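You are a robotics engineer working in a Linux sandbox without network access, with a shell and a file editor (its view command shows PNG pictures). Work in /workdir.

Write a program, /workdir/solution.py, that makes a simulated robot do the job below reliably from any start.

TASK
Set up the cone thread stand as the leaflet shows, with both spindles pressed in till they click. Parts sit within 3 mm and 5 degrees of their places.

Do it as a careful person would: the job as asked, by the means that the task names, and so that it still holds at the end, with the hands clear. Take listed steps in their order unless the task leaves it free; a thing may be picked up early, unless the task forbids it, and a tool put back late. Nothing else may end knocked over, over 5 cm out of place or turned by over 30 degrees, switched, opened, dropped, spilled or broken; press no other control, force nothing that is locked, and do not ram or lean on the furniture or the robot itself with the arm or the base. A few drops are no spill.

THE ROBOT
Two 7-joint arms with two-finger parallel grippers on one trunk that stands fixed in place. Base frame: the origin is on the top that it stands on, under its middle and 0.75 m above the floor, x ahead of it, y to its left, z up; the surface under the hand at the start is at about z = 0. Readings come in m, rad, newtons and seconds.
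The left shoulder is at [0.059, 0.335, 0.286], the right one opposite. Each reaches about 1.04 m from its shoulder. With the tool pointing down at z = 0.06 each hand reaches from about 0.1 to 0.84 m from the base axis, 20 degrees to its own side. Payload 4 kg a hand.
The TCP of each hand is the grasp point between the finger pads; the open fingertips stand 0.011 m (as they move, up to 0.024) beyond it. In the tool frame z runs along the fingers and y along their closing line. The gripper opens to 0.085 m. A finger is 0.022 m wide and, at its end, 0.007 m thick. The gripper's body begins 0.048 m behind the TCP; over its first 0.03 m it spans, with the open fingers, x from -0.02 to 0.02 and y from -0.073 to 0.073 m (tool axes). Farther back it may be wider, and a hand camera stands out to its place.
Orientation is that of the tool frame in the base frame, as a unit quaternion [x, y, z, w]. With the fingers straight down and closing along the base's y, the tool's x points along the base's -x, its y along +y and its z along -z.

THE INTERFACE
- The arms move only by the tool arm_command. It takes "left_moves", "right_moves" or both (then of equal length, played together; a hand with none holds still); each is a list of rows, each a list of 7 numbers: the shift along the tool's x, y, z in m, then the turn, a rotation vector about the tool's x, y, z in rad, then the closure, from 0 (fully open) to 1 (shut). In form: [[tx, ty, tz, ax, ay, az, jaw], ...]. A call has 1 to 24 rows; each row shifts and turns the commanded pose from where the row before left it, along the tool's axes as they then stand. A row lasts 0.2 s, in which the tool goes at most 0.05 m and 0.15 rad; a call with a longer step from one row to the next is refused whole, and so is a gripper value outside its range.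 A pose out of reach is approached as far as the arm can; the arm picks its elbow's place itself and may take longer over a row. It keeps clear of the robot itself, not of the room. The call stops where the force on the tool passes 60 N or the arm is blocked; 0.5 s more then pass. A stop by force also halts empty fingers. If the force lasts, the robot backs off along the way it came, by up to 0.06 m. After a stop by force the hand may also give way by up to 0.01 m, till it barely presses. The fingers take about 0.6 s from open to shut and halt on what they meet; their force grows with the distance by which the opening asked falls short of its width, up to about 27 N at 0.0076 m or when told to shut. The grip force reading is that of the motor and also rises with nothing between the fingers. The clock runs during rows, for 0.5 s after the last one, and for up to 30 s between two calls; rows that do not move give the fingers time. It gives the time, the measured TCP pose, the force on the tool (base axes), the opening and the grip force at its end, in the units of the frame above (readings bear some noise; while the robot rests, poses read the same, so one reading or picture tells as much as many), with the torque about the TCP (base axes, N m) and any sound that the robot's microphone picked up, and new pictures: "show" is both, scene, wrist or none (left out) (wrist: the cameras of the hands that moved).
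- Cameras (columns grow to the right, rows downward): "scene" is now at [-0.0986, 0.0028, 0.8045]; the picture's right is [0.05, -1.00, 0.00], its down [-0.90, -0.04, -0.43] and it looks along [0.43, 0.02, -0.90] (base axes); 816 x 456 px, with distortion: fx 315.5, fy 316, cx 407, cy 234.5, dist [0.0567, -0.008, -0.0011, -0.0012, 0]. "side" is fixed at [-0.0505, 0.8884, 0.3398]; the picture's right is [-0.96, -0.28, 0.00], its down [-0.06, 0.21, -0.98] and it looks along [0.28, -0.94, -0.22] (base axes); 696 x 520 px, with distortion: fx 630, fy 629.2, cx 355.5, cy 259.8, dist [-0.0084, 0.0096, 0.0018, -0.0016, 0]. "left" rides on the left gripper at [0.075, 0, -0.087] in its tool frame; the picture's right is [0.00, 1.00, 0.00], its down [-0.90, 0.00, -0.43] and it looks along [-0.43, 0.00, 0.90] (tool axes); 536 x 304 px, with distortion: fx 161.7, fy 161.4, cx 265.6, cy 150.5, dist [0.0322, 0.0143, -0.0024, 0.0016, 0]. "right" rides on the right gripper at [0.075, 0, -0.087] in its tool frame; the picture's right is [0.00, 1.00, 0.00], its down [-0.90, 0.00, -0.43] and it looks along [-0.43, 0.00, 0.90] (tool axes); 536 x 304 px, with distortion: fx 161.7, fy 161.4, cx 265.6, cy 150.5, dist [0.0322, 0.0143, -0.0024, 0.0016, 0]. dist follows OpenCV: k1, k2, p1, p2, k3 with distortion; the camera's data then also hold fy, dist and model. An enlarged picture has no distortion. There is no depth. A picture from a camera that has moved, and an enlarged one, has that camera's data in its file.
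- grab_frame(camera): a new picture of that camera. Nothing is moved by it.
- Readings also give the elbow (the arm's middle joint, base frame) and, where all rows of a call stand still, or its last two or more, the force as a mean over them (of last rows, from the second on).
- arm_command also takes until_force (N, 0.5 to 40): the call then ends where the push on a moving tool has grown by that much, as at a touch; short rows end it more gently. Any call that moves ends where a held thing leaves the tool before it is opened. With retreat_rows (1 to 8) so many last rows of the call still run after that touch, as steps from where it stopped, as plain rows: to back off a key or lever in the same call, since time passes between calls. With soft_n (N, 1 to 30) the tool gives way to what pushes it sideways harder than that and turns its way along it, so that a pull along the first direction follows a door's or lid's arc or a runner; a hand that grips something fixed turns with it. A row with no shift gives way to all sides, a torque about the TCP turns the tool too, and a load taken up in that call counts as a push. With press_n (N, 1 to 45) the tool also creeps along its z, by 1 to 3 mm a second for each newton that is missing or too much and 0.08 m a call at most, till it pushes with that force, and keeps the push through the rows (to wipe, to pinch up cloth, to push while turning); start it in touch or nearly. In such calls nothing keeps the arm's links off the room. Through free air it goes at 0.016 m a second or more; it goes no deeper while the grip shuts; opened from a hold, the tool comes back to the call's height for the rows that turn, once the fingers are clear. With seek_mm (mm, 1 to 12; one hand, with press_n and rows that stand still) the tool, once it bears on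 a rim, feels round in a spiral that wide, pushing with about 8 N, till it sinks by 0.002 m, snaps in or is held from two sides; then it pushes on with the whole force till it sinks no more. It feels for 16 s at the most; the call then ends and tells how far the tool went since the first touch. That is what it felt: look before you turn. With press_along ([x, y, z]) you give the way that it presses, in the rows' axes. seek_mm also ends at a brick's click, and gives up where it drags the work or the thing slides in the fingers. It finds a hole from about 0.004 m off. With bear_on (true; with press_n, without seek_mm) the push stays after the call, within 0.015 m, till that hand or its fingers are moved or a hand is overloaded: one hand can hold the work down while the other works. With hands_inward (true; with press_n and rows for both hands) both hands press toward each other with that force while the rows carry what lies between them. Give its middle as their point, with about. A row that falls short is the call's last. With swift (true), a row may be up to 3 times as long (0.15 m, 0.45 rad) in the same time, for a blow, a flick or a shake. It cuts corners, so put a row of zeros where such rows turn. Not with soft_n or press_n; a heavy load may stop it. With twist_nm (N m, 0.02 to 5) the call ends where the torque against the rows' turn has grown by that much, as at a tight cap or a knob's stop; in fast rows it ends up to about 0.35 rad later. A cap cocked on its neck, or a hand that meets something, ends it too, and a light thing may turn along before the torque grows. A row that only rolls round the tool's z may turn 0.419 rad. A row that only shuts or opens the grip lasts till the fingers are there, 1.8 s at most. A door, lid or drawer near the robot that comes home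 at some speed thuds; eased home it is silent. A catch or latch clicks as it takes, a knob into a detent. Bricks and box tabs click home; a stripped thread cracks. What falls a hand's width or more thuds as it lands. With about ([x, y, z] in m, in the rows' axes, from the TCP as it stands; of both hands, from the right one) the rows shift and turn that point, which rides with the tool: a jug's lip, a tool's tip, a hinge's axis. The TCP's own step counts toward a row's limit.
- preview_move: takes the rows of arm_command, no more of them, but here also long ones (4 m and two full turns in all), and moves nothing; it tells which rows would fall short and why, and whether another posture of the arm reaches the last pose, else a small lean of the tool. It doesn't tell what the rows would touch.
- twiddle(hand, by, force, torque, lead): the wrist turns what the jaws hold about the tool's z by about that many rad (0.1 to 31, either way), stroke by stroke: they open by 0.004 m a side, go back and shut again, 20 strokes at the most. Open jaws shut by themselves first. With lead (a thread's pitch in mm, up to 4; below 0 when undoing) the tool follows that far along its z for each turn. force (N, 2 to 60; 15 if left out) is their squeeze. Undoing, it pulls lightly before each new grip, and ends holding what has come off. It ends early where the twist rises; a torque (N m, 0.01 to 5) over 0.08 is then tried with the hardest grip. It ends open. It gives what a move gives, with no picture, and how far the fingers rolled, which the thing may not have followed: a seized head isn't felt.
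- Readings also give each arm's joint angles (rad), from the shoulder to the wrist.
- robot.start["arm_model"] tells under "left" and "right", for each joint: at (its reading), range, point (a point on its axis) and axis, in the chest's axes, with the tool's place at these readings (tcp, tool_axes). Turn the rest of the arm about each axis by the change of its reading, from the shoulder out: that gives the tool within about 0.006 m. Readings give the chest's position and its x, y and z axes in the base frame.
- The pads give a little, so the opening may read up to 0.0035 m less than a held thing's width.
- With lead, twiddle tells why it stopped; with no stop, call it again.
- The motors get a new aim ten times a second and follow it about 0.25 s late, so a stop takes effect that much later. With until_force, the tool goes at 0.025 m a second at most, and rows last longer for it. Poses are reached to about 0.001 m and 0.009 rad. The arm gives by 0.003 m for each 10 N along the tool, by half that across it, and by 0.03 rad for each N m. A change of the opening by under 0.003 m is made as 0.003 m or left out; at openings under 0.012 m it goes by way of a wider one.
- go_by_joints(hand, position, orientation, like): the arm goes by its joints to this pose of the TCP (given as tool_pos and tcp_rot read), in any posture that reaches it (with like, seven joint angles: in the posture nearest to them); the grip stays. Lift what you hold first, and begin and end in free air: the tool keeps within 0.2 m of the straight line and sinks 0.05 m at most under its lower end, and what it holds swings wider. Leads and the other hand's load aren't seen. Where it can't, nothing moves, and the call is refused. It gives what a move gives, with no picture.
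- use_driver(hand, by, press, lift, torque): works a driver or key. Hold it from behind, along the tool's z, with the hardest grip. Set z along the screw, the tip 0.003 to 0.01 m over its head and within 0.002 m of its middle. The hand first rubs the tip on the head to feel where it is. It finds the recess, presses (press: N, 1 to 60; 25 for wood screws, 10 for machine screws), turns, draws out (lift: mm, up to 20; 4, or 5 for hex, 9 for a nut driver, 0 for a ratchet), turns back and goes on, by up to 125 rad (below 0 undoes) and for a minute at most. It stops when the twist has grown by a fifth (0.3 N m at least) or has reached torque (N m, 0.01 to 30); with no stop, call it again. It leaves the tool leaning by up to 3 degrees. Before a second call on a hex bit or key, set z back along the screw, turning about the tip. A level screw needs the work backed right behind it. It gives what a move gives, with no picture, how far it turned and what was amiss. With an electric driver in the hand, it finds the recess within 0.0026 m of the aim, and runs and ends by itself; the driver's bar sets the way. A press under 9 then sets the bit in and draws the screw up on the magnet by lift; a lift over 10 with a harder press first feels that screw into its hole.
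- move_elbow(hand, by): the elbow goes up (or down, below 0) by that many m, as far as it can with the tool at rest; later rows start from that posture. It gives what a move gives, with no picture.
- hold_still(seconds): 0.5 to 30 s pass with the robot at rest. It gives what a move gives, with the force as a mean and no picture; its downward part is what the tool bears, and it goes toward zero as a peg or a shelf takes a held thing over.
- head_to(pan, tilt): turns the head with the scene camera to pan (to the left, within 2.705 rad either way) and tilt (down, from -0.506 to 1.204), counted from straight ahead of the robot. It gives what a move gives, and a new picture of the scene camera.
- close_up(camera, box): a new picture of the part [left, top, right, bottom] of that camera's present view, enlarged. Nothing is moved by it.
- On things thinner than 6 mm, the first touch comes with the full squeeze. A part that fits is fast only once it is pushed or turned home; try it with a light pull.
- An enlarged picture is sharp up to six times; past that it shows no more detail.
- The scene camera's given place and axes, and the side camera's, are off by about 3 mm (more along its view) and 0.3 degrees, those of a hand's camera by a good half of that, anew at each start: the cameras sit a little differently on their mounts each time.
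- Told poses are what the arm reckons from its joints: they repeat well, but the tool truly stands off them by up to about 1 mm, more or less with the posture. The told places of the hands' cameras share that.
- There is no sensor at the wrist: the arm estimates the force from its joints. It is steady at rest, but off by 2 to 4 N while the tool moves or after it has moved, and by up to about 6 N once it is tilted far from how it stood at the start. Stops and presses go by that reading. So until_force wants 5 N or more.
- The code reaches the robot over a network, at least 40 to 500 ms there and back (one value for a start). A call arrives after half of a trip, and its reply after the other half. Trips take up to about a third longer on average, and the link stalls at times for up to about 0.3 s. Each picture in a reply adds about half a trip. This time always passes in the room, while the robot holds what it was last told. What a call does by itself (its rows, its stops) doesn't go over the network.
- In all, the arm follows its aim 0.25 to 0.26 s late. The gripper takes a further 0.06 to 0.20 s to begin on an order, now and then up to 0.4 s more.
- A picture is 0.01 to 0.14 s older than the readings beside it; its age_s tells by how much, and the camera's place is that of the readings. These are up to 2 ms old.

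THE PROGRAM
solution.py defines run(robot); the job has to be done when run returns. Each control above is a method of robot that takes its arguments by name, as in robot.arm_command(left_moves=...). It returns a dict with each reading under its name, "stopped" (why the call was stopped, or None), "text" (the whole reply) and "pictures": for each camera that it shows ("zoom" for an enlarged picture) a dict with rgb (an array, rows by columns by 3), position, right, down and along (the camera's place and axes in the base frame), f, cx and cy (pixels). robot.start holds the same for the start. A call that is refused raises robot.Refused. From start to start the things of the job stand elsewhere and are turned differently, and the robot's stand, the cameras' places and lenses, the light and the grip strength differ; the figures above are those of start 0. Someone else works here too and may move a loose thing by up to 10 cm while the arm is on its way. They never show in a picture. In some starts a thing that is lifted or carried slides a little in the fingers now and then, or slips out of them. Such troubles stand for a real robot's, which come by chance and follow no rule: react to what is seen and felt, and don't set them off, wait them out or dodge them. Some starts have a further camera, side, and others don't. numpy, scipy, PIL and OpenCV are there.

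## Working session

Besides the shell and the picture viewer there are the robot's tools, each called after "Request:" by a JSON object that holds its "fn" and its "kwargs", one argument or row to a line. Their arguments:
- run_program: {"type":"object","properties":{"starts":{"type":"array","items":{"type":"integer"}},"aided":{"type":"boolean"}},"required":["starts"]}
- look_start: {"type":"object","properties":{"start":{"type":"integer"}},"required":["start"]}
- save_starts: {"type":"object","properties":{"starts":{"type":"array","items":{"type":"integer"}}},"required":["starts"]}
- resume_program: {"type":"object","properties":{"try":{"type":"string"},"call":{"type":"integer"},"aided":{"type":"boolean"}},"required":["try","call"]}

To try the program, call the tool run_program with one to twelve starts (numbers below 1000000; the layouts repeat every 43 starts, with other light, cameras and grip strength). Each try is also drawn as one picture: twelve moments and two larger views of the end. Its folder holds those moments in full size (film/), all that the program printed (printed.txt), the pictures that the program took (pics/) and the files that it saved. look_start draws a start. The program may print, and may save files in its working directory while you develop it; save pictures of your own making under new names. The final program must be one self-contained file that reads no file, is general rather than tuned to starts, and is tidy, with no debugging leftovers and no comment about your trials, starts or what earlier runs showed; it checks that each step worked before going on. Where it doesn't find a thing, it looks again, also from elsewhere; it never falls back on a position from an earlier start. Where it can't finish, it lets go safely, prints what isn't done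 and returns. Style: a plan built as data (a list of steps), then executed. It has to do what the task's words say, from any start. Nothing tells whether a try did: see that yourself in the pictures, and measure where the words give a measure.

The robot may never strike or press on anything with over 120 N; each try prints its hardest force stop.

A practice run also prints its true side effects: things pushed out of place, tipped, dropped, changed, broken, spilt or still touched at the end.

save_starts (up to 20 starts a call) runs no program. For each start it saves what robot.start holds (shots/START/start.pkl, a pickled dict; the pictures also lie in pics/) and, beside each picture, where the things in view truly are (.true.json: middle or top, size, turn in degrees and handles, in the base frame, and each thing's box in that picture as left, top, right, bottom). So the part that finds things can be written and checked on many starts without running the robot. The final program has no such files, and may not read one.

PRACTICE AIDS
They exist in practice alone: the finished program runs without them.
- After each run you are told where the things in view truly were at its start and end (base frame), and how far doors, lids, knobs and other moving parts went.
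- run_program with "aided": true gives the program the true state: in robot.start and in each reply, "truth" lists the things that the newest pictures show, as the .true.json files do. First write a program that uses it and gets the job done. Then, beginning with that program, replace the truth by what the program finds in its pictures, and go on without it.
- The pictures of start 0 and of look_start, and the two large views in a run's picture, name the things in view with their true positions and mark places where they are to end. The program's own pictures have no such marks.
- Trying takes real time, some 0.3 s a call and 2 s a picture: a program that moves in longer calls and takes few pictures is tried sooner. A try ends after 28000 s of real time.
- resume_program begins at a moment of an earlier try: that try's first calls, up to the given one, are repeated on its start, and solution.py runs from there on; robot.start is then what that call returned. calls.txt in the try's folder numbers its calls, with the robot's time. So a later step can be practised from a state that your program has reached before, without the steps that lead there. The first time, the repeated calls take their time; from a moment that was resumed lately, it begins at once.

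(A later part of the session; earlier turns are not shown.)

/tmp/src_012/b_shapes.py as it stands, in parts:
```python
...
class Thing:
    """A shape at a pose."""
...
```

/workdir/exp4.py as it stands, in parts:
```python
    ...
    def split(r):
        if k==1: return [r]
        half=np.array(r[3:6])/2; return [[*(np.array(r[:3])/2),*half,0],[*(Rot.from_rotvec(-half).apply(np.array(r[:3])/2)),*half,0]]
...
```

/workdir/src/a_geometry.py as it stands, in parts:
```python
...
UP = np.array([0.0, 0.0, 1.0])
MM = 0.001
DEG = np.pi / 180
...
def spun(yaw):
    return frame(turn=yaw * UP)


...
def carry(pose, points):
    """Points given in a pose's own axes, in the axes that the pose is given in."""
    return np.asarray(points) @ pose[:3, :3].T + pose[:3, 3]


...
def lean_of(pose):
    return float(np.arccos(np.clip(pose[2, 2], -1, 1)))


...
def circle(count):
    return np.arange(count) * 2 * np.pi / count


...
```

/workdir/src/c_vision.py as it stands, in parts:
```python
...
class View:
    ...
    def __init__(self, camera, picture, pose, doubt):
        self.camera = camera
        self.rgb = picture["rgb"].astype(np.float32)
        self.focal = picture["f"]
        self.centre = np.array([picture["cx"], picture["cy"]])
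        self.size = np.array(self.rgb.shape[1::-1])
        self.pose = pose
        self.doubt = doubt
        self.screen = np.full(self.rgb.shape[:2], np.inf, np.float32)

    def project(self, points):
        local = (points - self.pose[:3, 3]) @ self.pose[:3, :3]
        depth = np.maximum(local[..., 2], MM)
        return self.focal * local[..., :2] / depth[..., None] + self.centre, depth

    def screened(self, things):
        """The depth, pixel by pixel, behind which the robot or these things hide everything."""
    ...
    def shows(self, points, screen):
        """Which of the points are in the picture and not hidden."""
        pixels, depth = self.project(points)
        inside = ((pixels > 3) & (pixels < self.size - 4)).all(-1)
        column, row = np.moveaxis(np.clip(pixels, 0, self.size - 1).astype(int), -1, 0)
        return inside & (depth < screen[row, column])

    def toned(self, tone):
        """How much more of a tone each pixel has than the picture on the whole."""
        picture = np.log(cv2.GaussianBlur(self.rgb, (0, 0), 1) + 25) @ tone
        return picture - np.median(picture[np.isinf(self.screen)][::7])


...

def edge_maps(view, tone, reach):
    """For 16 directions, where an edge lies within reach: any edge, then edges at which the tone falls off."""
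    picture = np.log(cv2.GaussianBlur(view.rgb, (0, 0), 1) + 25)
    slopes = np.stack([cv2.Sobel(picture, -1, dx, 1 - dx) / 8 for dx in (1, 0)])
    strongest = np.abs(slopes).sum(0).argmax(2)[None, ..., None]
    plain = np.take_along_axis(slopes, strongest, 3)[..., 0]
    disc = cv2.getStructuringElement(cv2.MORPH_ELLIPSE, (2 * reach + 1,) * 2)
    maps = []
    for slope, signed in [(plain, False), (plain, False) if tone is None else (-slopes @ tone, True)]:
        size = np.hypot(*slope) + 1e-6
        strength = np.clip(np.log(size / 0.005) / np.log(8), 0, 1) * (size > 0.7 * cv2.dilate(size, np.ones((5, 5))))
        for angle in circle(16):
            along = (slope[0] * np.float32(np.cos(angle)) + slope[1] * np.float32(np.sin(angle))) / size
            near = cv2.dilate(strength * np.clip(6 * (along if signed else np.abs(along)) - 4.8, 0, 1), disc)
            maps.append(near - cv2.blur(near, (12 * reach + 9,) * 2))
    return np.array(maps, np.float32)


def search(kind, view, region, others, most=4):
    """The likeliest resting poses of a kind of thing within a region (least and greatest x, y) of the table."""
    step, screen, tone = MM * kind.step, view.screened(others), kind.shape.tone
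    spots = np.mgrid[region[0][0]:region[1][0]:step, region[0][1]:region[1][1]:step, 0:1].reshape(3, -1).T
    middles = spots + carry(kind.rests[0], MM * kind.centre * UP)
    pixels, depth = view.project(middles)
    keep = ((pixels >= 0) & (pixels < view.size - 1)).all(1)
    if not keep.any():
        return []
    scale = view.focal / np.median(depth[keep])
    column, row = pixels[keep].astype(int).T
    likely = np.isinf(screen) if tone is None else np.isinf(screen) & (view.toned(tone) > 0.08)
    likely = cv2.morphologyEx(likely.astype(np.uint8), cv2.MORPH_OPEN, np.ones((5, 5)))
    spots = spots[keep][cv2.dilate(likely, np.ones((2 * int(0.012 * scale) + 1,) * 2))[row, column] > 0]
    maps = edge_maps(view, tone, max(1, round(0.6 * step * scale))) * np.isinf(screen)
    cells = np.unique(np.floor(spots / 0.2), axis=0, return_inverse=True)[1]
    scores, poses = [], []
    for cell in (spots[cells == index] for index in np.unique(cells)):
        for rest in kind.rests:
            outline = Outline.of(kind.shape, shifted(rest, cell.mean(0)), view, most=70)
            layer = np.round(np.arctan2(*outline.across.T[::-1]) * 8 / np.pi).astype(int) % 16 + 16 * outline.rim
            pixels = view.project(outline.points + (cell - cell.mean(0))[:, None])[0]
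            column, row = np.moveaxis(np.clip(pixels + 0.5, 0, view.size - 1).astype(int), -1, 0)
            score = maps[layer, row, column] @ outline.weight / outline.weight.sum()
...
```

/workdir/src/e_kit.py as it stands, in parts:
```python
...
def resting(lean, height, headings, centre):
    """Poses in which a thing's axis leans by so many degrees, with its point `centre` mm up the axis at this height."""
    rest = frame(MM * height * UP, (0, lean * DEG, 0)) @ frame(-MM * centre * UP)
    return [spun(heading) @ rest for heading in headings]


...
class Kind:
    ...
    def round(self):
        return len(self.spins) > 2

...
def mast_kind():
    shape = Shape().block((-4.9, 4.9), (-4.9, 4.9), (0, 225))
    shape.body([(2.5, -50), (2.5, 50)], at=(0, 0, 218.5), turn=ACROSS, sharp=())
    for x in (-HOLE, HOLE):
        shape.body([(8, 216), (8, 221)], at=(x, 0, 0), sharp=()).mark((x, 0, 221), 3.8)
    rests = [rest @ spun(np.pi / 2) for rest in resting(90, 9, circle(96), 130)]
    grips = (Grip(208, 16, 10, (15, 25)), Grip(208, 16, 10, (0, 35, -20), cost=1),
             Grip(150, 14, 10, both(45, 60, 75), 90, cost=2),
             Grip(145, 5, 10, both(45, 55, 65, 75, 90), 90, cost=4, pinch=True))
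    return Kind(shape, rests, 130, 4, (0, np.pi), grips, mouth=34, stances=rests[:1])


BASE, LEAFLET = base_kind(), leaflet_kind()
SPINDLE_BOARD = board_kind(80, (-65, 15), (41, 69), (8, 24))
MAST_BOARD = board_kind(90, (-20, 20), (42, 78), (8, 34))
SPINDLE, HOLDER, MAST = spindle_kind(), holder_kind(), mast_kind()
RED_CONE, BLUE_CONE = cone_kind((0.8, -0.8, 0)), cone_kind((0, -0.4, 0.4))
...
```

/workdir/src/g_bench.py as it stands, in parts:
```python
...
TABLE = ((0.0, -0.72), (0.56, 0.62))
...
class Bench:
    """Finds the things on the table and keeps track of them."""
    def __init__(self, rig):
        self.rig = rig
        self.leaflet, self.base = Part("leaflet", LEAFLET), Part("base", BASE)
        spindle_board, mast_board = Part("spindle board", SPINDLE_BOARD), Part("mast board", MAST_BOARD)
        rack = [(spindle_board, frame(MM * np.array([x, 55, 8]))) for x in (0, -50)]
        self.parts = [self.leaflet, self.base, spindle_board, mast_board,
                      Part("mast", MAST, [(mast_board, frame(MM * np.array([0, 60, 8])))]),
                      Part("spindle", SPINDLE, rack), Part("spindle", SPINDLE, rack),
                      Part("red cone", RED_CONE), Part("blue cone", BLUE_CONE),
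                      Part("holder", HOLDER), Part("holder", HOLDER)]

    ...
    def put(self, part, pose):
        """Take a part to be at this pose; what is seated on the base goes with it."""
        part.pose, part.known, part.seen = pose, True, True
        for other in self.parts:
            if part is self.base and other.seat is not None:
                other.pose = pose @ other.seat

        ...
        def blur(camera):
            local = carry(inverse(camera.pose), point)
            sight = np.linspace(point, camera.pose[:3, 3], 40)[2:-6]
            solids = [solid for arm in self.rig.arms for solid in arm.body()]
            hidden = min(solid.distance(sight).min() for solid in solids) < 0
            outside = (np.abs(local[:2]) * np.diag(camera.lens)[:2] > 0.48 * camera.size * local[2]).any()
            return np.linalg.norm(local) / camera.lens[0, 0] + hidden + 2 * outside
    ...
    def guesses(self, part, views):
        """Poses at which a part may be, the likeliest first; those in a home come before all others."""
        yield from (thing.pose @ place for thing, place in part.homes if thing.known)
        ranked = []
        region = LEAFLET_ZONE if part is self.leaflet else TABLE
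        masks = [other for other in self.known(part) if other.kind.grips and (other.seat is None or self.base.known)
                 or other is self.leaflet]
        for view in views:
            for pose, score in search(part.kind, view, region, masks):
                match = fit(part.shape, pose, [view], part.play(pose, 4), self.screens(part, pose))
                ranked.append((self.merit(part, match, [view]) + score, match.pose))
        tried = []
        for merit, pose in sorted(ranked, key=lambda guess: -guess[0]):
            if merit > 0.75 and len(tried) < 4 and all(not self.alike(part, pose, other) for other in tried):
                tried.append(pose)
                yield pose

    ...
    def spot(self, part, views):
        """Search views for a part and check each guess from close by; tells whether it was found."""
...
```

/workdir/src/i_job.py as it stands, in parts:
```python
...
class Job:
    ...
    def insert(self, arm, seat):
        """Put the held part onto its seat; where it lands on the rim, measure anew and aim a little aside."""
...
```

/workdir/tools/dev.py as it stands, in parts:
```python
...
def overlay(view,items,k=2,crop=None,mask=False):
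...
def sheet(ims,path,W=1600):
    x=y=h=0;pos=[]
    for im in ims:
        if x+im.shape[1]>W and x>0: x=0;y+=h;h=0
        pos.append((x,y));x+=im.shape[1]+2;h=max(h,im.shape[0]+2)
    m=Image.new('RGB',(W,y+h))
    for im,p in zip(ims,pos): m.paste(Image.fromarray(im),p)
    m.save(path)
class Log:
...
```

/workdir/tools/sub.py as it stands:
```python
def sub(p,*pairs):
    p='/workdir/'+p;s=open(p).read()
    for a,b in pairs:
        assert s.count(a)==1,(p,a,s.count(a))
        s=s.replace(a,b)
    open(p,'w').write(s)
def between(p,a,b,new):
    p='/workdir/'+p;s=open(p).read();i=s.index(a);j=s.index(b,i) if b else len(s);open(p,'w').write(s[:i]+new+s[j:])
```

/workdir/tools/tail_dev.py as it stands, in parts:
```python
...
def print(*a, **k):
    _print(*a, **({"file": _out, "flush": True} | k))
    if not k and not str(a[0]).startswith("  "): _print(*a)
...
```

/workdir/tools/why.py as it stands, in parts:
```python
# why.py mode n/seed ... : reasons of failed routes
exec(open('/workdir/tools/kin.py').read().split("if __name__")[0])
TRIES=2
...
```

```bash
cd /workdir && cat > /tmp/e.py <<'E'
import sys; sys.path.insert(0,'/workdir/tools')
from sub import *
sub('src/c_vision.py',
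('''        self.pose = pose
        self.doubt = doubt
''','''        self.pose = pose
        self.doubt = doubt
        axes = picture["f"] * np.array([picture["right"], picture["down"], [0, 0, 0]])
        axes += np.outer([*self.centre, 1], picture["along"])
        self.ground = axes @ np.column_stack([np.eye(3)[:, :2], np.negative(picture["position"])])
'''),
('''    def toned(self, tone):''','''    def earlier(self, views):
        """The picture as it was, pieced together from the same camera's earlier views of the table."""
        rgb = cv2.blur(self.rgb, (41, 41))
        for view in views:
            if view.camera is self.camera:
                cv2.warpPerspective(view.rgb, self.ground @ np.linalg.inv(view.ground), self.size, rgb,
                                    borderMode=cv2.BORDER_TRANSPARENT)
        return rgb

    def toned(self, tone):'''),
('''def edge_maps(view, tone, reach):''','''def edge_maps(rgb, tone, reach):'''),
('''    picture = np.log(cv2.GaussianBlur(view.rgb, (0, 0), 1) + 25)
    slopes''','''    picture = np.log(cv2.GaussianBlur(rgb, (0, 0), 1) + 25)
    slopes'''),
('''def search(kind, view, region, others, most=4):
    """The likeliest resting poses of a kind of thing within a region (least and greatest x, y) of the table."""''',
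'''def search(kind, view, region, others, earlier, most=4):
    """The likeliest resting poses of a kind of thing within a region (least and greatest x, y) of the table.
    Bare metal has no tone to be told by; for that, only edges count that earlier views don't have."""'''),
('''    maps = edge_maps(view, tone, max(1, round(0.6 * step * scale))) * np.isinf(screen)
''','''    reach = max(1, round(0.6 * step * scale))
    maps = edge_maps(view.rgb, tone, reach) * np.isinf(screen)
    if tone is None:
        maps *= np.clip(1 - 4 * edge_maps(view.earlier(earlier), tone, reach + 1), 0, 1)
'''))
sub('src/g_bench.py',
('search(part.kind, view, region, masks)','search(part.kind, view, region, masks, self.earlier)'),
('''        self.rig = rig
        self.leaflet''','''        self.rig = rig
        self.earlier = []       # views of the table from before anything was moved
        self.leaflet'''))
sub('src/e_kit.py',('''    rests = [rest @ spun(np.pi / 2) for rest in resting(90, 9, circle(96), 130)]
''','''    rests = [rest @ spun(np.pi / 2) for rest in resting(90, 9, circle(96), 130)] + resting(73, 42, circle(96), 130)
'''))
E
python3 /tmp/e.py; cat > /tmp/d3.py <<'E'
import sys; sys.path.insert(0,'/workdir/tools')
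from dev import *
KN={'leaflet':LEAFLET,'base':BASE,'spindle board':SPINDLE_BOARD,'mast board':MAST_BOARD,'mast':MAST,'spindle':SPINDLE,'red cone':RED_CONE,'blue cone':BLUE_CONE,'holder':HOLDER}
name=sys.argv[1]
for s in (1,3,9,10,13,22,26):
    L=Log(f'016_start{s}')
    cams={}
    def V(i):
        v=L.view(i);v.camera=cams.setdefault(v.camera,v.camera);return v
    old=[V(i) for i in range(3,7)]
    for j,d in enumerate(L.L['drops']):
        if d['name']!=name or not d['t']: continue
        t=d['t'][0];c=np.array(t['centre']);kind=KN[name]
        masks=[Thing(KN[n].shape,p) for n,p in d['known'] if KN[n].grips or n=='leaflet']
        print(s,j,c,t['tilt'])
        for i in d['around']+d['over']:
            v=V(i);t0=time.time();r=search(kind,v,TABLE,masks,old)
            cz={'spindle':42.5,'mast':112,'holder':18}[name]
            px,dep=v.project(c)
            print('   ',v.camera[0],i,'vis' if v.shows(c,v.screened(masks)) else '---','%.1fs'%(time.time()-t0),' '.join('%.2f%s'%(sc,('*%d'%e if (e:=np.linalg.norm(v.project(carry(p,cz*MM*UP))[0]-px)*dep/v.focal*1000)<25 else '')) for p,sc in r))
E
OMP_NUM_THREADS=1 python3 /tmp/d3.py spindle > /tmp/o1.txt & OMP_NUM_THREADS=1 python3 /tmp/d3.py mast > /tmp/o2.txt; wait; cat /tmp/o1.txt /tmp/o2.txt
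```

```text
Still running in the background as job /tmp/bash_jobs.1000/9ea8d9bf395b (pid 5522).
```

```bash
cat /tmp/o1.txt /tmp/o2.txt; ps aux | grep d3.py | head; free -m
```

```text
1 0 [0.423 0.189 0.009] 82
    s 49 vis 1.4s 0.21*2 0.12*23 0.10*15 0.10
    l 50 --- 0.9s 0.31*0 0.21 0.20 0.17
    s 45 --- 3.3s 0.07 0.07 0.06 0.06
    s 46 --- 3.8s 0.24*3 0.17 0.15*15 0.14*16
    l 47 --- 2.5s 0.29*0 0.18 0.17*23 0.12*16
    r 48 --- 2.9s 0.49 0.48 0.47 0.45
1 1 [0.435 0.195 0.015] 85
    s 63 vis 1.7s 0.26*15 0.19 0.16 0.16
    l 64 --- 1.5s 0.39 0.37 0.33 0.30*13
    s 59 --- 3.2s 0.06 0.05 0.05 0.05
    s 60 vis 3.9s 0.20 0.19*11 0.18 0.18*8
    l 61 --- 2.5s 0.20*10 0.15 0.15 0.14*12
    r 62 --- 2.8s 0.52 0.50 0.45 0.44
3 0 [0.332 0.115 0.004] 90
    s 51 vis 1.9s 0.35*2 0.19*19 0.19 0.15*21
    l 52 vis 1.6s 0.34*2 0.24 0.23 0.23*20
    s 47 --- 3.0s 0.10 0.10 0.09 0.08
    s 48 vis 3.5s 0.34*6 0.30 0.25*23 0.19*10
    l 49 vis 2.2s 0.34*5 0.22 0.20*24 0.15*15
    r 50 --- 2.7s 0.55 0.54 0.54 0.53
3 1 [0.349 0.118 0.004] 90
    s 65 vis 1.7s 0.29*14 0.24*6 0.17*20 0.14
    l 66 vis 1.7s 0.32 0.31*20 0.31 0.26
    s 61 --- 3.4s 0.11 0.08 0.07 0.07
    s 62 vis 3.3s 0.32*20 0.23*7 0.22*19 0.21
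    l 63 vis 2.4s 0.31*21 0.22 0.19 0.18*9
    r 64 --- 2.6s 0.55 0.54 0.54 0.53
9 0 [0.347 0.144 0.01 ] 99
    s 37 vis 1.8s 0.35*2 0.18*21 0.16 0.12
    l 38 vis 1.4s 0.26*2 0.16 0.16 0.16
    s 33 --- 2.7s 0.06 0.06 0.06 0.05
    s 34 vis 3.3s 0.50*2 0.28*18 0.27*8 0.26*5
    l 35 vis 2.1s 0.23*3 0.16 0.15 0.15
    r 36 --- 2.4s 0.50 0.50 0.49 0.48
9 1 [0.374 0.217 0.012] 90
    l 51 vis 0.9s 0.28*1 0.27 0.17 0.15*22
    s 52 vis 1.1s 0.31 0.27*1 0.21 0.19
    s 47 --- 2.7s 0.06 0.06 0.06 0.06
    s 48 vis 3.2s 0.51 0.38*4 0.32 0.29*21
    l 49 vis 2.0s 0.32*1 0.25*19 0.23 0.20*23
    r 50 --- 2.3s 0.51 0.50 0.50 0.49
10 0 [0.341 0.108 0.004] 90
    s 37 vis 1.6s 0.37*2 0.23*22 0.22*21 0.17*10
    l 38 vis 1.4s 0.32 0.30*4 0.26 0.26
    s 33 --- 2.6s 0.14*16 0.14 0.11 0.11*21
    s 34 vis 3.1s 0.32*2 0.26*22 0.25*21 0.17
    l 35 vis 2.1s 0.31*3 0.20*9 0.19*21 0.17*19
    r 36 --- 2.4s 0.56 0.54 0.53 0.52
10 1 [0.3   0.186 0.012] 90
    s 51 vis 1.7s 0.37 0.33*5 0.24 0.22
    l 52 vis 1.3s 0.27 0.26*2 0.20 0.17
    s 47 --- 2.8s 0.14 0.14 0.12 0.10
    s 48 vis 3.3s 0.35*9 0.32 0.25 0.25*17
    l 49 vis 2.3s 0.31 0.29*10 0.22*20 0.20
    r 50 --- 2.5s 0.56 0.54 0.52 0.51
13 0 [0.373 0.2   0.012] 90
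    l 37 vis 0.8s 0.40*0 0.24*22 0.23*22 0.15
    s 38 vis 1.0s 0.32*0 0.21*21 0.17*19 0.15
    s 33 --- 2.9s 0.07 0.07 0.06 0.06
    s 34 vis 3.3s 0.48*4 0.28 0.27*15 0.17
    l 35 vis 2.2s 0.45*0 0.31*22 0.26*22 0.18
    r 36 --- 2.5s 0.47 0.46 0.46 0.44
13 1 [0.267 0.031 0.024] 90
    s 51 vis 1.8s 0.32 0.32*2 0.22 0.20
    l 52 vis 1.4s 0.36 0.35 0.32*5 0.29
    s 47 vis 2.9s 0.36*1 0.25*22 0.19*19 0.18
    s 48 vis 3.4s 0.46 0.39*1 0.28 0.28
    l 49 vis 2.2s 0.43 0.31*8 0.31 0.27
    r 50 vis 2.6s 0.47 0.46 0.45 0.45
22 0 [0.092 0.14  0.004] 90
    s 51 vis 1.8s 0.29*1 0.15 0.15*20 0.12*7
    l 52 --- 1.4s 0.17 0.14 0.14 0.11
    s 47 --- 2.9s 0.10 0.09 0.08 0.08
    s 48 vis 3.3s 0.28*2 0.17 0.15 0.14
    l 49 --- 2.2s 0.07 0.07 0.06 0.06
    r 50 --- 2.6s 0.53 0.52 0.52 0.52
22 1 [0.4   0.197 0.004] 90
    l 65 vis 1.3s 0.33*8 0.22*24 0.18 0.18*21
    s 66 vis 1.4s 0.19*1 0.12 0.10*20 0.10*22
    s 61 --- 2.7s 0.09 0.08 0.08 0.08
    s 62 vis 3.1s 0.27 0.16 0.15 0.13*10
    l 63 vis 2.1s 0.28*8 0.19*22 0.15*24 0.12
    r 64 --- 2.4s 0.53 0.52 0.52 0.52
26 0 [0.418 0.116 0.004] 90
    s 37 vis 1.3s 0.36*1 0.27*2 0.19*19 0.18*17
    l 38 vis 1.1s 0.46*2 0.37*2 0.34 0.28
    s 33 --- 2.7s 0.09 0.07 0.07 0.06
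    s 34 vis 3.3s 0.30*4 0.30*4 0.23*19 0.21*19
    l 35 vis 2.2s 0.45*4 0.32 0.29 0.25*5
    r 36 --- 2.6s 0.54 0.53 0.52 0.51
26 1 [0.375 0.139 0.004] 90
    s 51 vis 1.2s 0.33 0.29*0 0.25 0.17
    l 52 vis 0.9s 0.38 0.29 0.27*0 0.24
    s 47 --- 2.9s 0.06 0.06 0.06 0.06
    s 48 vis 3.5s 0.30 0.29 0.24*4 0.22
    l 49 vis 2.3s 0.41 0.29 0.26 0.26*2
    r 50 --- 2.6s 0.53 0.52 0.51 0.50
agent     5550  0.0  0.0   4320  2588 ?        S    08:07   0:00 grep d3.py
               total        used        free      shared  buff/cache   available
Mem:            3984         521        3254          13         440        3463
Swap:              0           0           0
```

```bash
kill 5528; cd /workdir; cat > /tmp/d4.py <<'E'
import sys; sys.path.insert(0,'/workdir/tools')
from dev import *
for s in (1,3,9,10,13,22,26):
    L=Log(f'016_start{s}')
    print(s,[(i,v['cam'],int(v['pic']['f'])) for i,v in enumerate(L.L['views'][:10])])
E
python3 /tmp/d4.py; cat /tmp/o2.txt
```

```text
1 [(0, 'left', 469), (1, 'right', 471), (2, 'scene', 829), (3, 'scene', 998), (4, 'scene', 787), (5, 'scene', 722), (6, 'left', 300), (7, 'right', 298), (8, 'scene', 2217), (9, 'right', 616)]
3 [(0, 'left', 470), (1, 'right', 469), (2, 'scene', 828), (3, 'scene', 994), (4, 'scene', 787), (5, 'scene', 720), (6, 'left', 298), (7, 'right', 298), (8, 'scene', 1729), (9, 'left', 530)]
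9 [(0, 'left', 471), (1, 'right', 470), (2, 'scene', 829), (3, 'scene', 983), (4, 'scene', 788), (5, 'scene', 724), (6, 'left', 302), (7, 'right', 298), (8, 'scene', 1587), (9, 'left', 615)]
10 [(0, 'left', 469), (1, 'right', 469), (2, 'scene', 829), (3, 'scene', 978), (4, 'scene', 787), (5, 'scene', 722), (6, 'left', 302), (7, 'right', 298), (8, 'scene', 1782), (9, 'right', 920)]
13 [(0, 'left', 470), (1, 'right', 470), (2, 'scene', 829), (3, 'scene', 961), (4, 'scene', 785), (5, 'scene', 720), (6, 'left', 302), (7, 'right', 302), (8, 'scene', 1770), (9, 'left', 674)]
22 [(0, 'left', 470), (1, 'right', 470), (2, 'scene', 828), (3, 'scene', 1046), (4, 'scene', 789), (5, 'scene', 721), (6, 'left', 300), (7, 'right', 300), (8, 'scene', 1724), (9, 'left', 601)]
26 [(0, 'left', 470), (1, 'right', 470), (2, 'scene', 831), (3, 'scene', 1025), (4, 'scene', 787), (5, 'scene', 722), (6, 'left', 298), (7, 'right', 298), (8, 'scene', 1704), (9, 'right', 607)]
```

```bash
cd /workdir && cat > /tmp/e.py <<'E'
import sys; sys.path.insert(0,'/workdir/tools')
from sub import *
between('src/c_vision.py','''    column, row = pixels[keep].astype(int).T
''','''    cells = np.unique''','''    reach = max(1, round(0.6 * step * scale))
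    maps = edge_maps(view.rgb, tone, reach) * np.isinf(screen)
    if tone is None:
        maps *= np.clip(1 - 4 * edge_maps(view.earlier(earlier), tone, reach + 1), 0, 1)
        likely, size = np.max([cv2.blur(layer, (2 * int(0.005 * scale) + 1,) * 2) for layer in maps[:8]], 0) > 0.15, 0.002
    else:
        likely, size = np.isinf(screen) & (view.toned(tone) > 0.08), 0.012
    likely = cv2.morphologyEx(likely.astype(np.uint8), cv2.MORPH_OPEN, np.ones((5, 5)))
    column, row = pixels[keep].astype(int).T
    spots = spots[keep][cv2.dilate(likely, np.ones((2 * int(size * scale) + 1,) * 2))[row, column] > 0]
''')
E
python3 /tmp/e.py; sed -i 's/range(3,7)/range(4,8)/' /tmp/d3.py; sed -i 's/for s in (1,3,9,10,13,22,26):/for s in map(int,sys.argv[2].split(",")):/' /tmp/d3.py; export OMP_NUM_THREADS=1; timeout 200 python3 -u /tmp/d3.py spindle 1,3,9,10,13,22,26 > /tmp/o1.txt & timeout 200 python3 -u /tmp/d3.py mast 1,3,22 > /tmp/o2.txt; wait; cat /tmp/o1.txt /tmp/o2.txt
```

```text
1 0 [0.423 0.189 0.009] 82
    s 49 vis 0.6s 0.16*5 0.14*10 0.11 0.09
    l 50 --- 0.3s 0.21*10 0.21 0.20 0.19*14
    s 45 --- 0.3s 0.04 0.02 0.01 0.01
    s 46 --- 0.4s 0.21*7 0.15*10 0.12 0.10*23
    l 47 --- 0.2s 0.20*10 0.16 0.15*18 0.08
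    r 48 --- 0.1s 0.06 0.06 0.05 0.05
1 1 [0.435 0.195 0.015] 85
    s 63 vis 0.5s 0.24*15 0.16 0.16 0.15
    l 64 --- 0.3s 0.39 0.37 0.33 0.26*17
    s 59 --- 0.3s 0.04 0.04 0.03 0.03
    s 60 vis 0.5s 0.19*7 0.18 0.18*12 0.16
    l 61 --- 0.2s 0.17 0.17*6 0.16 0.14*4
    r 62 --- 0.1s 
3 0 [0.332 0.115 0.004] 90
    s 51 vis 0.5s 0.35*2 0.19*19 0.19 0.14*19
    l 52 vis 0.3s 0.33*2 0.25 0.23 0.22*18
    s 47 --- 0.4s 0.10 0.08 0.06 0.05*22
    s 48 vis 0.3s 0.33*15 0.31*12 0.22 0.18
    l 49 vis 0.1s 0.37*5 0.20 0.20 0.14*15
    r 50 --- 0.1s 
3 1 [0.349 0.118 0.004] 90
    s 65 vis 0.5s 0.28*14 0.25*2 0.16*20 0.14
    l 66 vis 0.3s 0.32*20 0.32 0.31 0.26
    s 61 --- 0.3s 0.09 0.07 0.07 0.07
    s 62 vis 0.3s 0.32*18 0.22 0.19 0.17*24
    l 63 vis 0.1s 0.34*21 0.22 0.20*23 0.13*12
    r 64 --- 0.1s 
9 0 [0.347 0.144 0.01 ] 99
    s 37 vis 0.4s 0.35*2 0.16 0.12*7 0.12
    l 38 vis 0.2s 0.26*1 0.18*8 0.17 0.15*22
    s 33 --- 0.4s 0.04 0.04 0.04 0.04
    s 34 vis 0.4s 0.50*2 0.27*18 0.26*5 0.22
    l 35 vis 0.1s 0.22*3 0.15 0.15*24 0.14
    r 36 --- 0.1s 0.02 0.01 0.01 0.01
9 1 [0.374 0.217 0.012] 90
    l 51 vis 0.3s 0.28*1 0.26 0.16*20 0.14
    s 52 vis 0.5s 0.31 0.27*1 0.20 0.18
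    s 47 --- 0.4s 0.06 0.04 0.03 0.01
    s 48 vis 0.5s 0.50 0.37*4 0.31 0.28*21
    l 49 vis 0.2s 0.31*1 0.26 0.21*23 0.16
    r 50 --- 0.1s 
10 0 [0.341 0.108 0.004] 90
    s 37 vis 0.5s 0.38*2 0.23*22 0.22*21 0.17*10
    l 38 vis 0.3s 0.32 0.30*4 0.27 0.26
    s 33 --- 0.4s 0.14*16 0.14 0.11 0.11*21
    s 34 vis 0.3s 0.32*2 0.26*22 0.26*21 0.17
    l 35 vis 0.2s 0.30*6 0.23*5 0.20*21 0.17
    r 36 --- 0.1s 
10 1 [0.3   0.186 0.012] 90
    s 51 vis 0.5s 0.37 0.33*5 0.24 0.22
    l 52 vis 0.3s 0.26 0.25*2 0.21 0.17
    s 47 --- 0.4s 0.14 0.14 0.11 0.11
    s 48 vis 0.3s 0.32 0.27*11 0.25 0.25
    l 49 vis 0.2s 0.29 0.23*21 0.20 0.17
    r 50 --- 0.1s 
13 0 [0.373 0.2   0.012] 90
    l 37 vis 0.2s 0.37*0 0.23*22 0.23*22 0.15
    s 38 vis 0.5s 0.34*0 0.21*18 0.16 0.13
    s 33 --- 0.4s 0.05 0.04 0.03 0.03
    s 34 vis 0.5s 0.48*2 0.28*21 0.26*17 0.20
    l 35 vis 0.1s 0.42*0 0.28*22 0.28*22 0.18
    r 36 --- 0.1s 
13 1 [0.267 0.031 0.024] 90
    s 51 vis 0.5s 0.32 0.32*2 0.22 0.20
    l 52 vis 0.3s 0.37 0.33 0.30*6 0.29
    s 47 vis 0.4s 0.35*1 0.25*22 0.19*19 0.18
    s 48 vis 0.5s 0.46 0.39*1 0.28 0.28
    l 49 vis 0.2s 0.43 0.30 0.29 0.27*9
    r 50 vis 0.1s 0.13 0.05 0.03 0.03
22 0 [0.092 0.14  0.004] 90
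    s 51 vis 0.4s 0.28*1 0.15*20 0.14 0.12*7
    l 52 --- 0.2s 0.16 0.14 0.13 0.11
    s 47 --- 0.5s 0.08 0.07 0.06 0.06
    s 48 vis 0.3s 0.22*5 0.17 0.15 0.14
    l 49 --- 0.1s 0.03 0.02 0.01 0.00
    r 50 --- 0.1s 0.20 0.19 0.16 0.15*19
22 1 [0.4   0.197 0.004] 90
    l 65 vis 0.3s 0.35*8 0.22 0.19 0.18*21
    s 66 vis 0.5s 0.19*2 0.11*19 0.09 0.08
    s 61 --- 0.4s 0.08 0.07 0.07 0.07
    s 62 vis 0.3s 0.16 0.15 0.14 0.09
    l 63 vis 0.2s 0.31*8 0.18 0.15 0.06*2
    r 64 --- 0.1s 0.20 0.20 0.17 0.15
26 0 [0.418 0.116 0.004] 90
    s 37 vis 0.4s 0.35*1 0.27*1 0.18*19 0.17*17
    l 38 vis 0.3s 0.46*2 0.36*5 0.33 0.28*21
    s 33 --- 0.4s 0.09 0.06 0.05 0.04
    s 34 vis 0.3s 0.29*4 0.26*4 0.22*17 0.21*19
    l 35 vis 0.2s 0.45*4 0.32 0.29 0.25*5
    r 36 --- 0.1s 
26 1 [0.375 0.139 0.004] 90
    s 51 vis 0.5s 0.33 0.30*0 0.24 0.17
    l 52 vis 0.3s 0.38 0.28 0.24 0.23
    s 47 --- 0.3s 0.02 0.02 0.02 0.02
    s 48 vis 0.3s 0.31 0.25 0.22 0.21*18
    l 49 vis 0.2s 0.41 0.29 0.24 0.24
    r 50 --- 0.1s 
1 2 [ 0.355 -0.09   0.049] 71
    s 79 vis 2.7s 0.33*2 0.20*10 0.16*3 0.14*4
    r 80 vis 3.0s 0.29*8 0.26*11 0.22 0.17
    s 75 vis 2.8s 0.24*6 0.16*7 0.15*8 0.15
    s 76 vis 4.2s 0.26*4 0.17*10 0.14*8 0.14*8
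    l 77 --- 2.1s 0.10 0.10 0.10 0.10
    r 78 vis 4.2s 0.20*17 0.18*13 0.18 0.17*22
3 3 [ 0.377 -0.169  0.013] 90
    s 93 vis 2.5s 0.24*2 0.19*4 0.19*10 0.16*17
    r 94 vis 2.8s 0.21*21 0.20 0.20 0.20
    s 89 vis 3.3s 0.30*2 0.21*4 0.21 0.21*3
    s 90 vis 3.7s 0.32*5 0.22*4 0.20*8 0.20
    l 91 --- 2.8s 0.12 0.11 0.10 0.10
    r 92 vis 2.7s 0.30*5 0.24*7 0.23*17 0.22
22 3 [ 0.21  -0.097  0.035] 74
    s 93 vis 3.7s 0.27*0 0.23 0.20*6 0.20*9
    r 94 vis 3.1s 0.21 0.20 0.20*8 0.18
    s 89 vis 3.1s 0.32*3 0.24*6 0.24 0.23
    s 90 vis 3.9s 0.32*0 0.25*18 0.24*21 0.23*5
    l 91 --- 2.3s 0.08 0.08 0.08 0.08
    r 92 vis 3.0s 0.24 0.23 0.21*12 0.21*8
```

```bash
cd /workdir && cat > /tmp/e.py <<'E'
import sys; sys.path.insert(0,'/workdir/tools')
from sub import *
between('src/c_vision.py','''        likely, size = np.max''','''    cells = np.unique''','''        likely = np.max([cv2.blur(layer, (2 * int(0.005 * scale) + 1,) * 2) for layer in maps[:8]], 0) > 0.15
    else:
        likely = np.isinf(screen) & (view.toned(tone) > 0.08)
    likely = cv2.morphologyEx(likely.astype(np.uint8), cv2.MORPH_OPEN, np.ones((5, 5)))
    column, row = pixels[keep].astype(int).T
    spots = spots[keep][cv2.dilate(likely, np.ones((2 * int(0.012 * scale) + 1,) * 2))[row, column] > 0]
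''')
E
python3 /tmp/e.py; cat > tools/drops.py <<'E'
import sys; sys.path.insert(0,'/workdir/tools')
from dev import *
name=sys.argv[1];ims=[]
class Cam:
    def __init__(s,n): s.name=n
for s in map(int,sys.argv[2].split(',')):
    L=Log(f'016_start{s}');cams={}
    def V(i):
        v=L.view(i);v.camera=cams.setdefault(v.camera,Cam(v.camera));v.index=i;return v
    old=[V(i) for i in range(4,8)];fell=[]
    for j,d in enumerate(L.L['drops']):
        if not d['t']: continue
        t=d['t'][0];c=np.array(t['centre'])
        if d['name']==name:
            pool=[V(i) for i in d['close'][:3]+d['around']+d['over']]
            class R:
                scene=cams['scene']
                def look(s,cam,pts,margin=0):
                    return next((v for v in pool if v.camera is cam and v.shows(np.array(pts),np.full_like(v.screen,np.inf)).mean()>.95),None)
            b=Bench(R());b.earlier=old
            b.cameras_for=lambda p,n:[v.camera for v in pool[:n]]
            for n,p in d['known']+fell:
                q=next(q for q in b.parts if q.name==n and not q.known);b.put(q,p)
            part=next(q for q in b.parts if q.name==name and not q.known);part.homes=[]
            for tag in ('around','over'):
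                part.known=False;t0=time.time();ok=b.spot(part,[V(i) for i in d[tag]])
                cz={'spindle':42.5,'mast':112.5,'holder':18.5}[name]
                print(s,j,tag,c,t['tilt'],'%.0fs'%(time.time()-t0),ok and (np.round((carry(part.pose,cz*MM*UP)-c)*1000).tolist(),round(lean_of(part.pose)/DEG)),flush=True)
                if ok and tag=='around': ims+=[overlay(v,[(part.shape,part.pose,(255,0,255))],1,12) for v in pool[:2]]
        if d['name']=='spindle': fell.append(('spindle',pickle.load(open('/workdir/tools/gt.pkl','rb'))[s,j]))
if ims: sheet(ims,f'/tmp/o_{name}.png',1540)
E
cp /tmp/gt.pkl tools/; export OMP_NUM_THREADS=1; (timeout 400 python3 tools/drops.py spindle 1,3,9,10,13,22,26;timeout 400 python3 tools/drops.py holder 1,3,9,10,13,22,26) > /tmp/o1.txt 2>&1 & timeout 550 python3 tools/drops.py mast 1,3,9,10,13,22,26 > /tmp/o2.txt 2>&1; wait; cat /tmp/o1.txt /tmp/o2.txt
```

```text
1 0 around [0.423 0.189 0.009] 82 1s ([-1.0, 1.0, -1.0], 97)
1 0 over [0.423 0.189 0.009] 82 2s ([-1.0, 1.0, -1.0], 97)
1 1 around [0.435 0.195 0.015] 85 1s False
1 1 over [0.435 0.195 0.015] 85 2s False
3 0 around [0.332 0.115 0.004] 90 1s ([1.0, 2.0, 1.0], 91)
3 0 over [0.332 0.115 0.004] 90 2s ([2.0, 3.0, 1.0], 90)
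3 1 around [0.349 0.118 0.004] 90 1s ([-3.0, 3.0, 3.0], 91)
3 1 over [0.349 0.118 0.004] 90 2s ([-3.0, 3.0, 3.0], 90)
9 0 around [0.347 0.144 0.01 ] 99 1s ([-0.0, -0.0, -2.0], 81)
9 0 over [0.347 0.144 0.01 ] 99 2s ([0.0, 1.0, -1.0], 82)
9 1 around [0.374 0.217 0.012] 90 1s ([2.0, 1.0, -2.0], 89)
9 1 over [0.374 0.217 0.012] 90 2s ([1.0, 0.0, -2.0], 89)
10 0 around [0.341 0.108 0.004] 90 1s ([1.0, 0.0, -2.0], 90)
10 0 over [0.341 0.108 0.004] 90 2s ([1.0, 1.0, -5.0], 90)
10 1 around [0.3   0.186 0.012] 90 1s False
10 1 over [0.3   0.186 0.012] 90 1s False
13 0 around [0.373 0.2   0.012] 90 1s ([1.0, 1.0, 0.0], 93)
13 0 over [0.373 0.2   0.012] 90 2s ([3.0, 1.0, -1.0], 94)
13 1 around [0.267 0.031 0.024] 90 1s False
13 1 over [0.267 0.031 0.024] 90 2s False
22 0 around [0.092 0.14  0.004] 90 1s ([1.0, -0.0, 1.0], 90)
22 0 over [0.092 0.14  0.004] 90 2s ([0.0, 1.0, -0.0], 90)
22 1 around [0.4   0.197 0.004] 90 1s ([-4.0, -0.0, 3.0], 90)
22 1 over [0.4   0.197 0.004] 90 2s ([2.0, 0.0, 2.0], 90)
26 0 around [0.418 0.116 0.004] 90 1s ([1.0, 1.0, 3.0], 90)
26 0 over [0.418 0.116 0.004] 90 1s ([1.0, 1.0, 3.0], 90)
26 1 around [0.375 0.139 0.004] 90 1s ([1.0, 1.0, 0.0], 89)
26 1 over [0.375 0.139 0.004] 90 2s ([2.0, 1.0, 0.0], 90)
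3 2 around [0.315 0.147 0.019] 0 1s ([1.0, 1.0, -1.0], 0)
3 2 over [0.315 0.147 0.019] 0 4s ([1.0, 1.0, -1.0], 0)
10 2 around [0.219 0.145 0.02 ] 124 1s False
10 2 over [0.219 0.145 0.02 ] 124 4s False
13 2 around [0.295 0.122 0.017] 103 1s ([2.0, 0.0, 3.0], 102)
13 2 over [0.295 0.122 0.017] 103 4s ([2.0, 0.0, 3.0], 102)
22 2 around [0.263 0.094 0.017] 103 1s ([2.0, -0.0, 2.0], 102)
22 2 over [0.263 0.094 0.017] 103 4s ([3.0, 1.0, 4.0], 102)
26 2 around [0.315 0.1   0.017] 103 1s ([1.0, 1.0, 1.0], 102)
26 2 over [0.315 0.1   0.017] 103 4s ([1.0, 1.0, 0.0], 102)
1 2 around [ 0.355 -0.09   0.049] 71 8s ([2.0, -1.0, -6.0], 71)
1 2 over [ 0.355 -0.09   0.049] 71 20s ([1.0, 3.0, -9.0], 71)
3 3 around [ 0.377 -0.169  0.013] 90 8s ([1.0, -1.0, -6.0], 90)
3 3 over [ 0.377 -0.169  0.013] 90 17s ([-1.0, 3.0, -4.0], 90)
9 2 around [ 0.208 -0.121  0.006] 89 10s ([2.0, -1.0, -3.0], 90)
9 2 over [ 0.208 -0.121  0.006] 89 18s ([-1.0, -1.0, -1.0], 90)
10 3 around [ 0.258 -0.034  0.025] 90 7s ([3.0, 2.0, -13.0], 92)
10 3 over [ 0.258 -0.034  0.025] 90 18s ([3.0, 2.0, -13.0], 97)
13 3 around [ 0.287 -0.077  0.01 ] 88 8s ([1.0, 2.0, -3.0], 88)
13 3 over [ 0.287 -0.077  0.01 ] 88 16s ([1.0, 2.0, -3.0], 88)
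22 3 around [ 0.21  -0.097  0.035] 74 10s ([1.0, -2.0, -1.0], 74)
22 3 over [ 0.21  -0.097  0.035] 74 17s ([1.0, -2.0, 0.0], 74)
26 3 around [ 0.196 -0.16   0.013] 93 9s ([2.0, 3.0, -3.0], 93)
26 3 over [ 0.196 -0.16   0.013] 93 18s ([1.0, 2.0, -3.0], 93)
```

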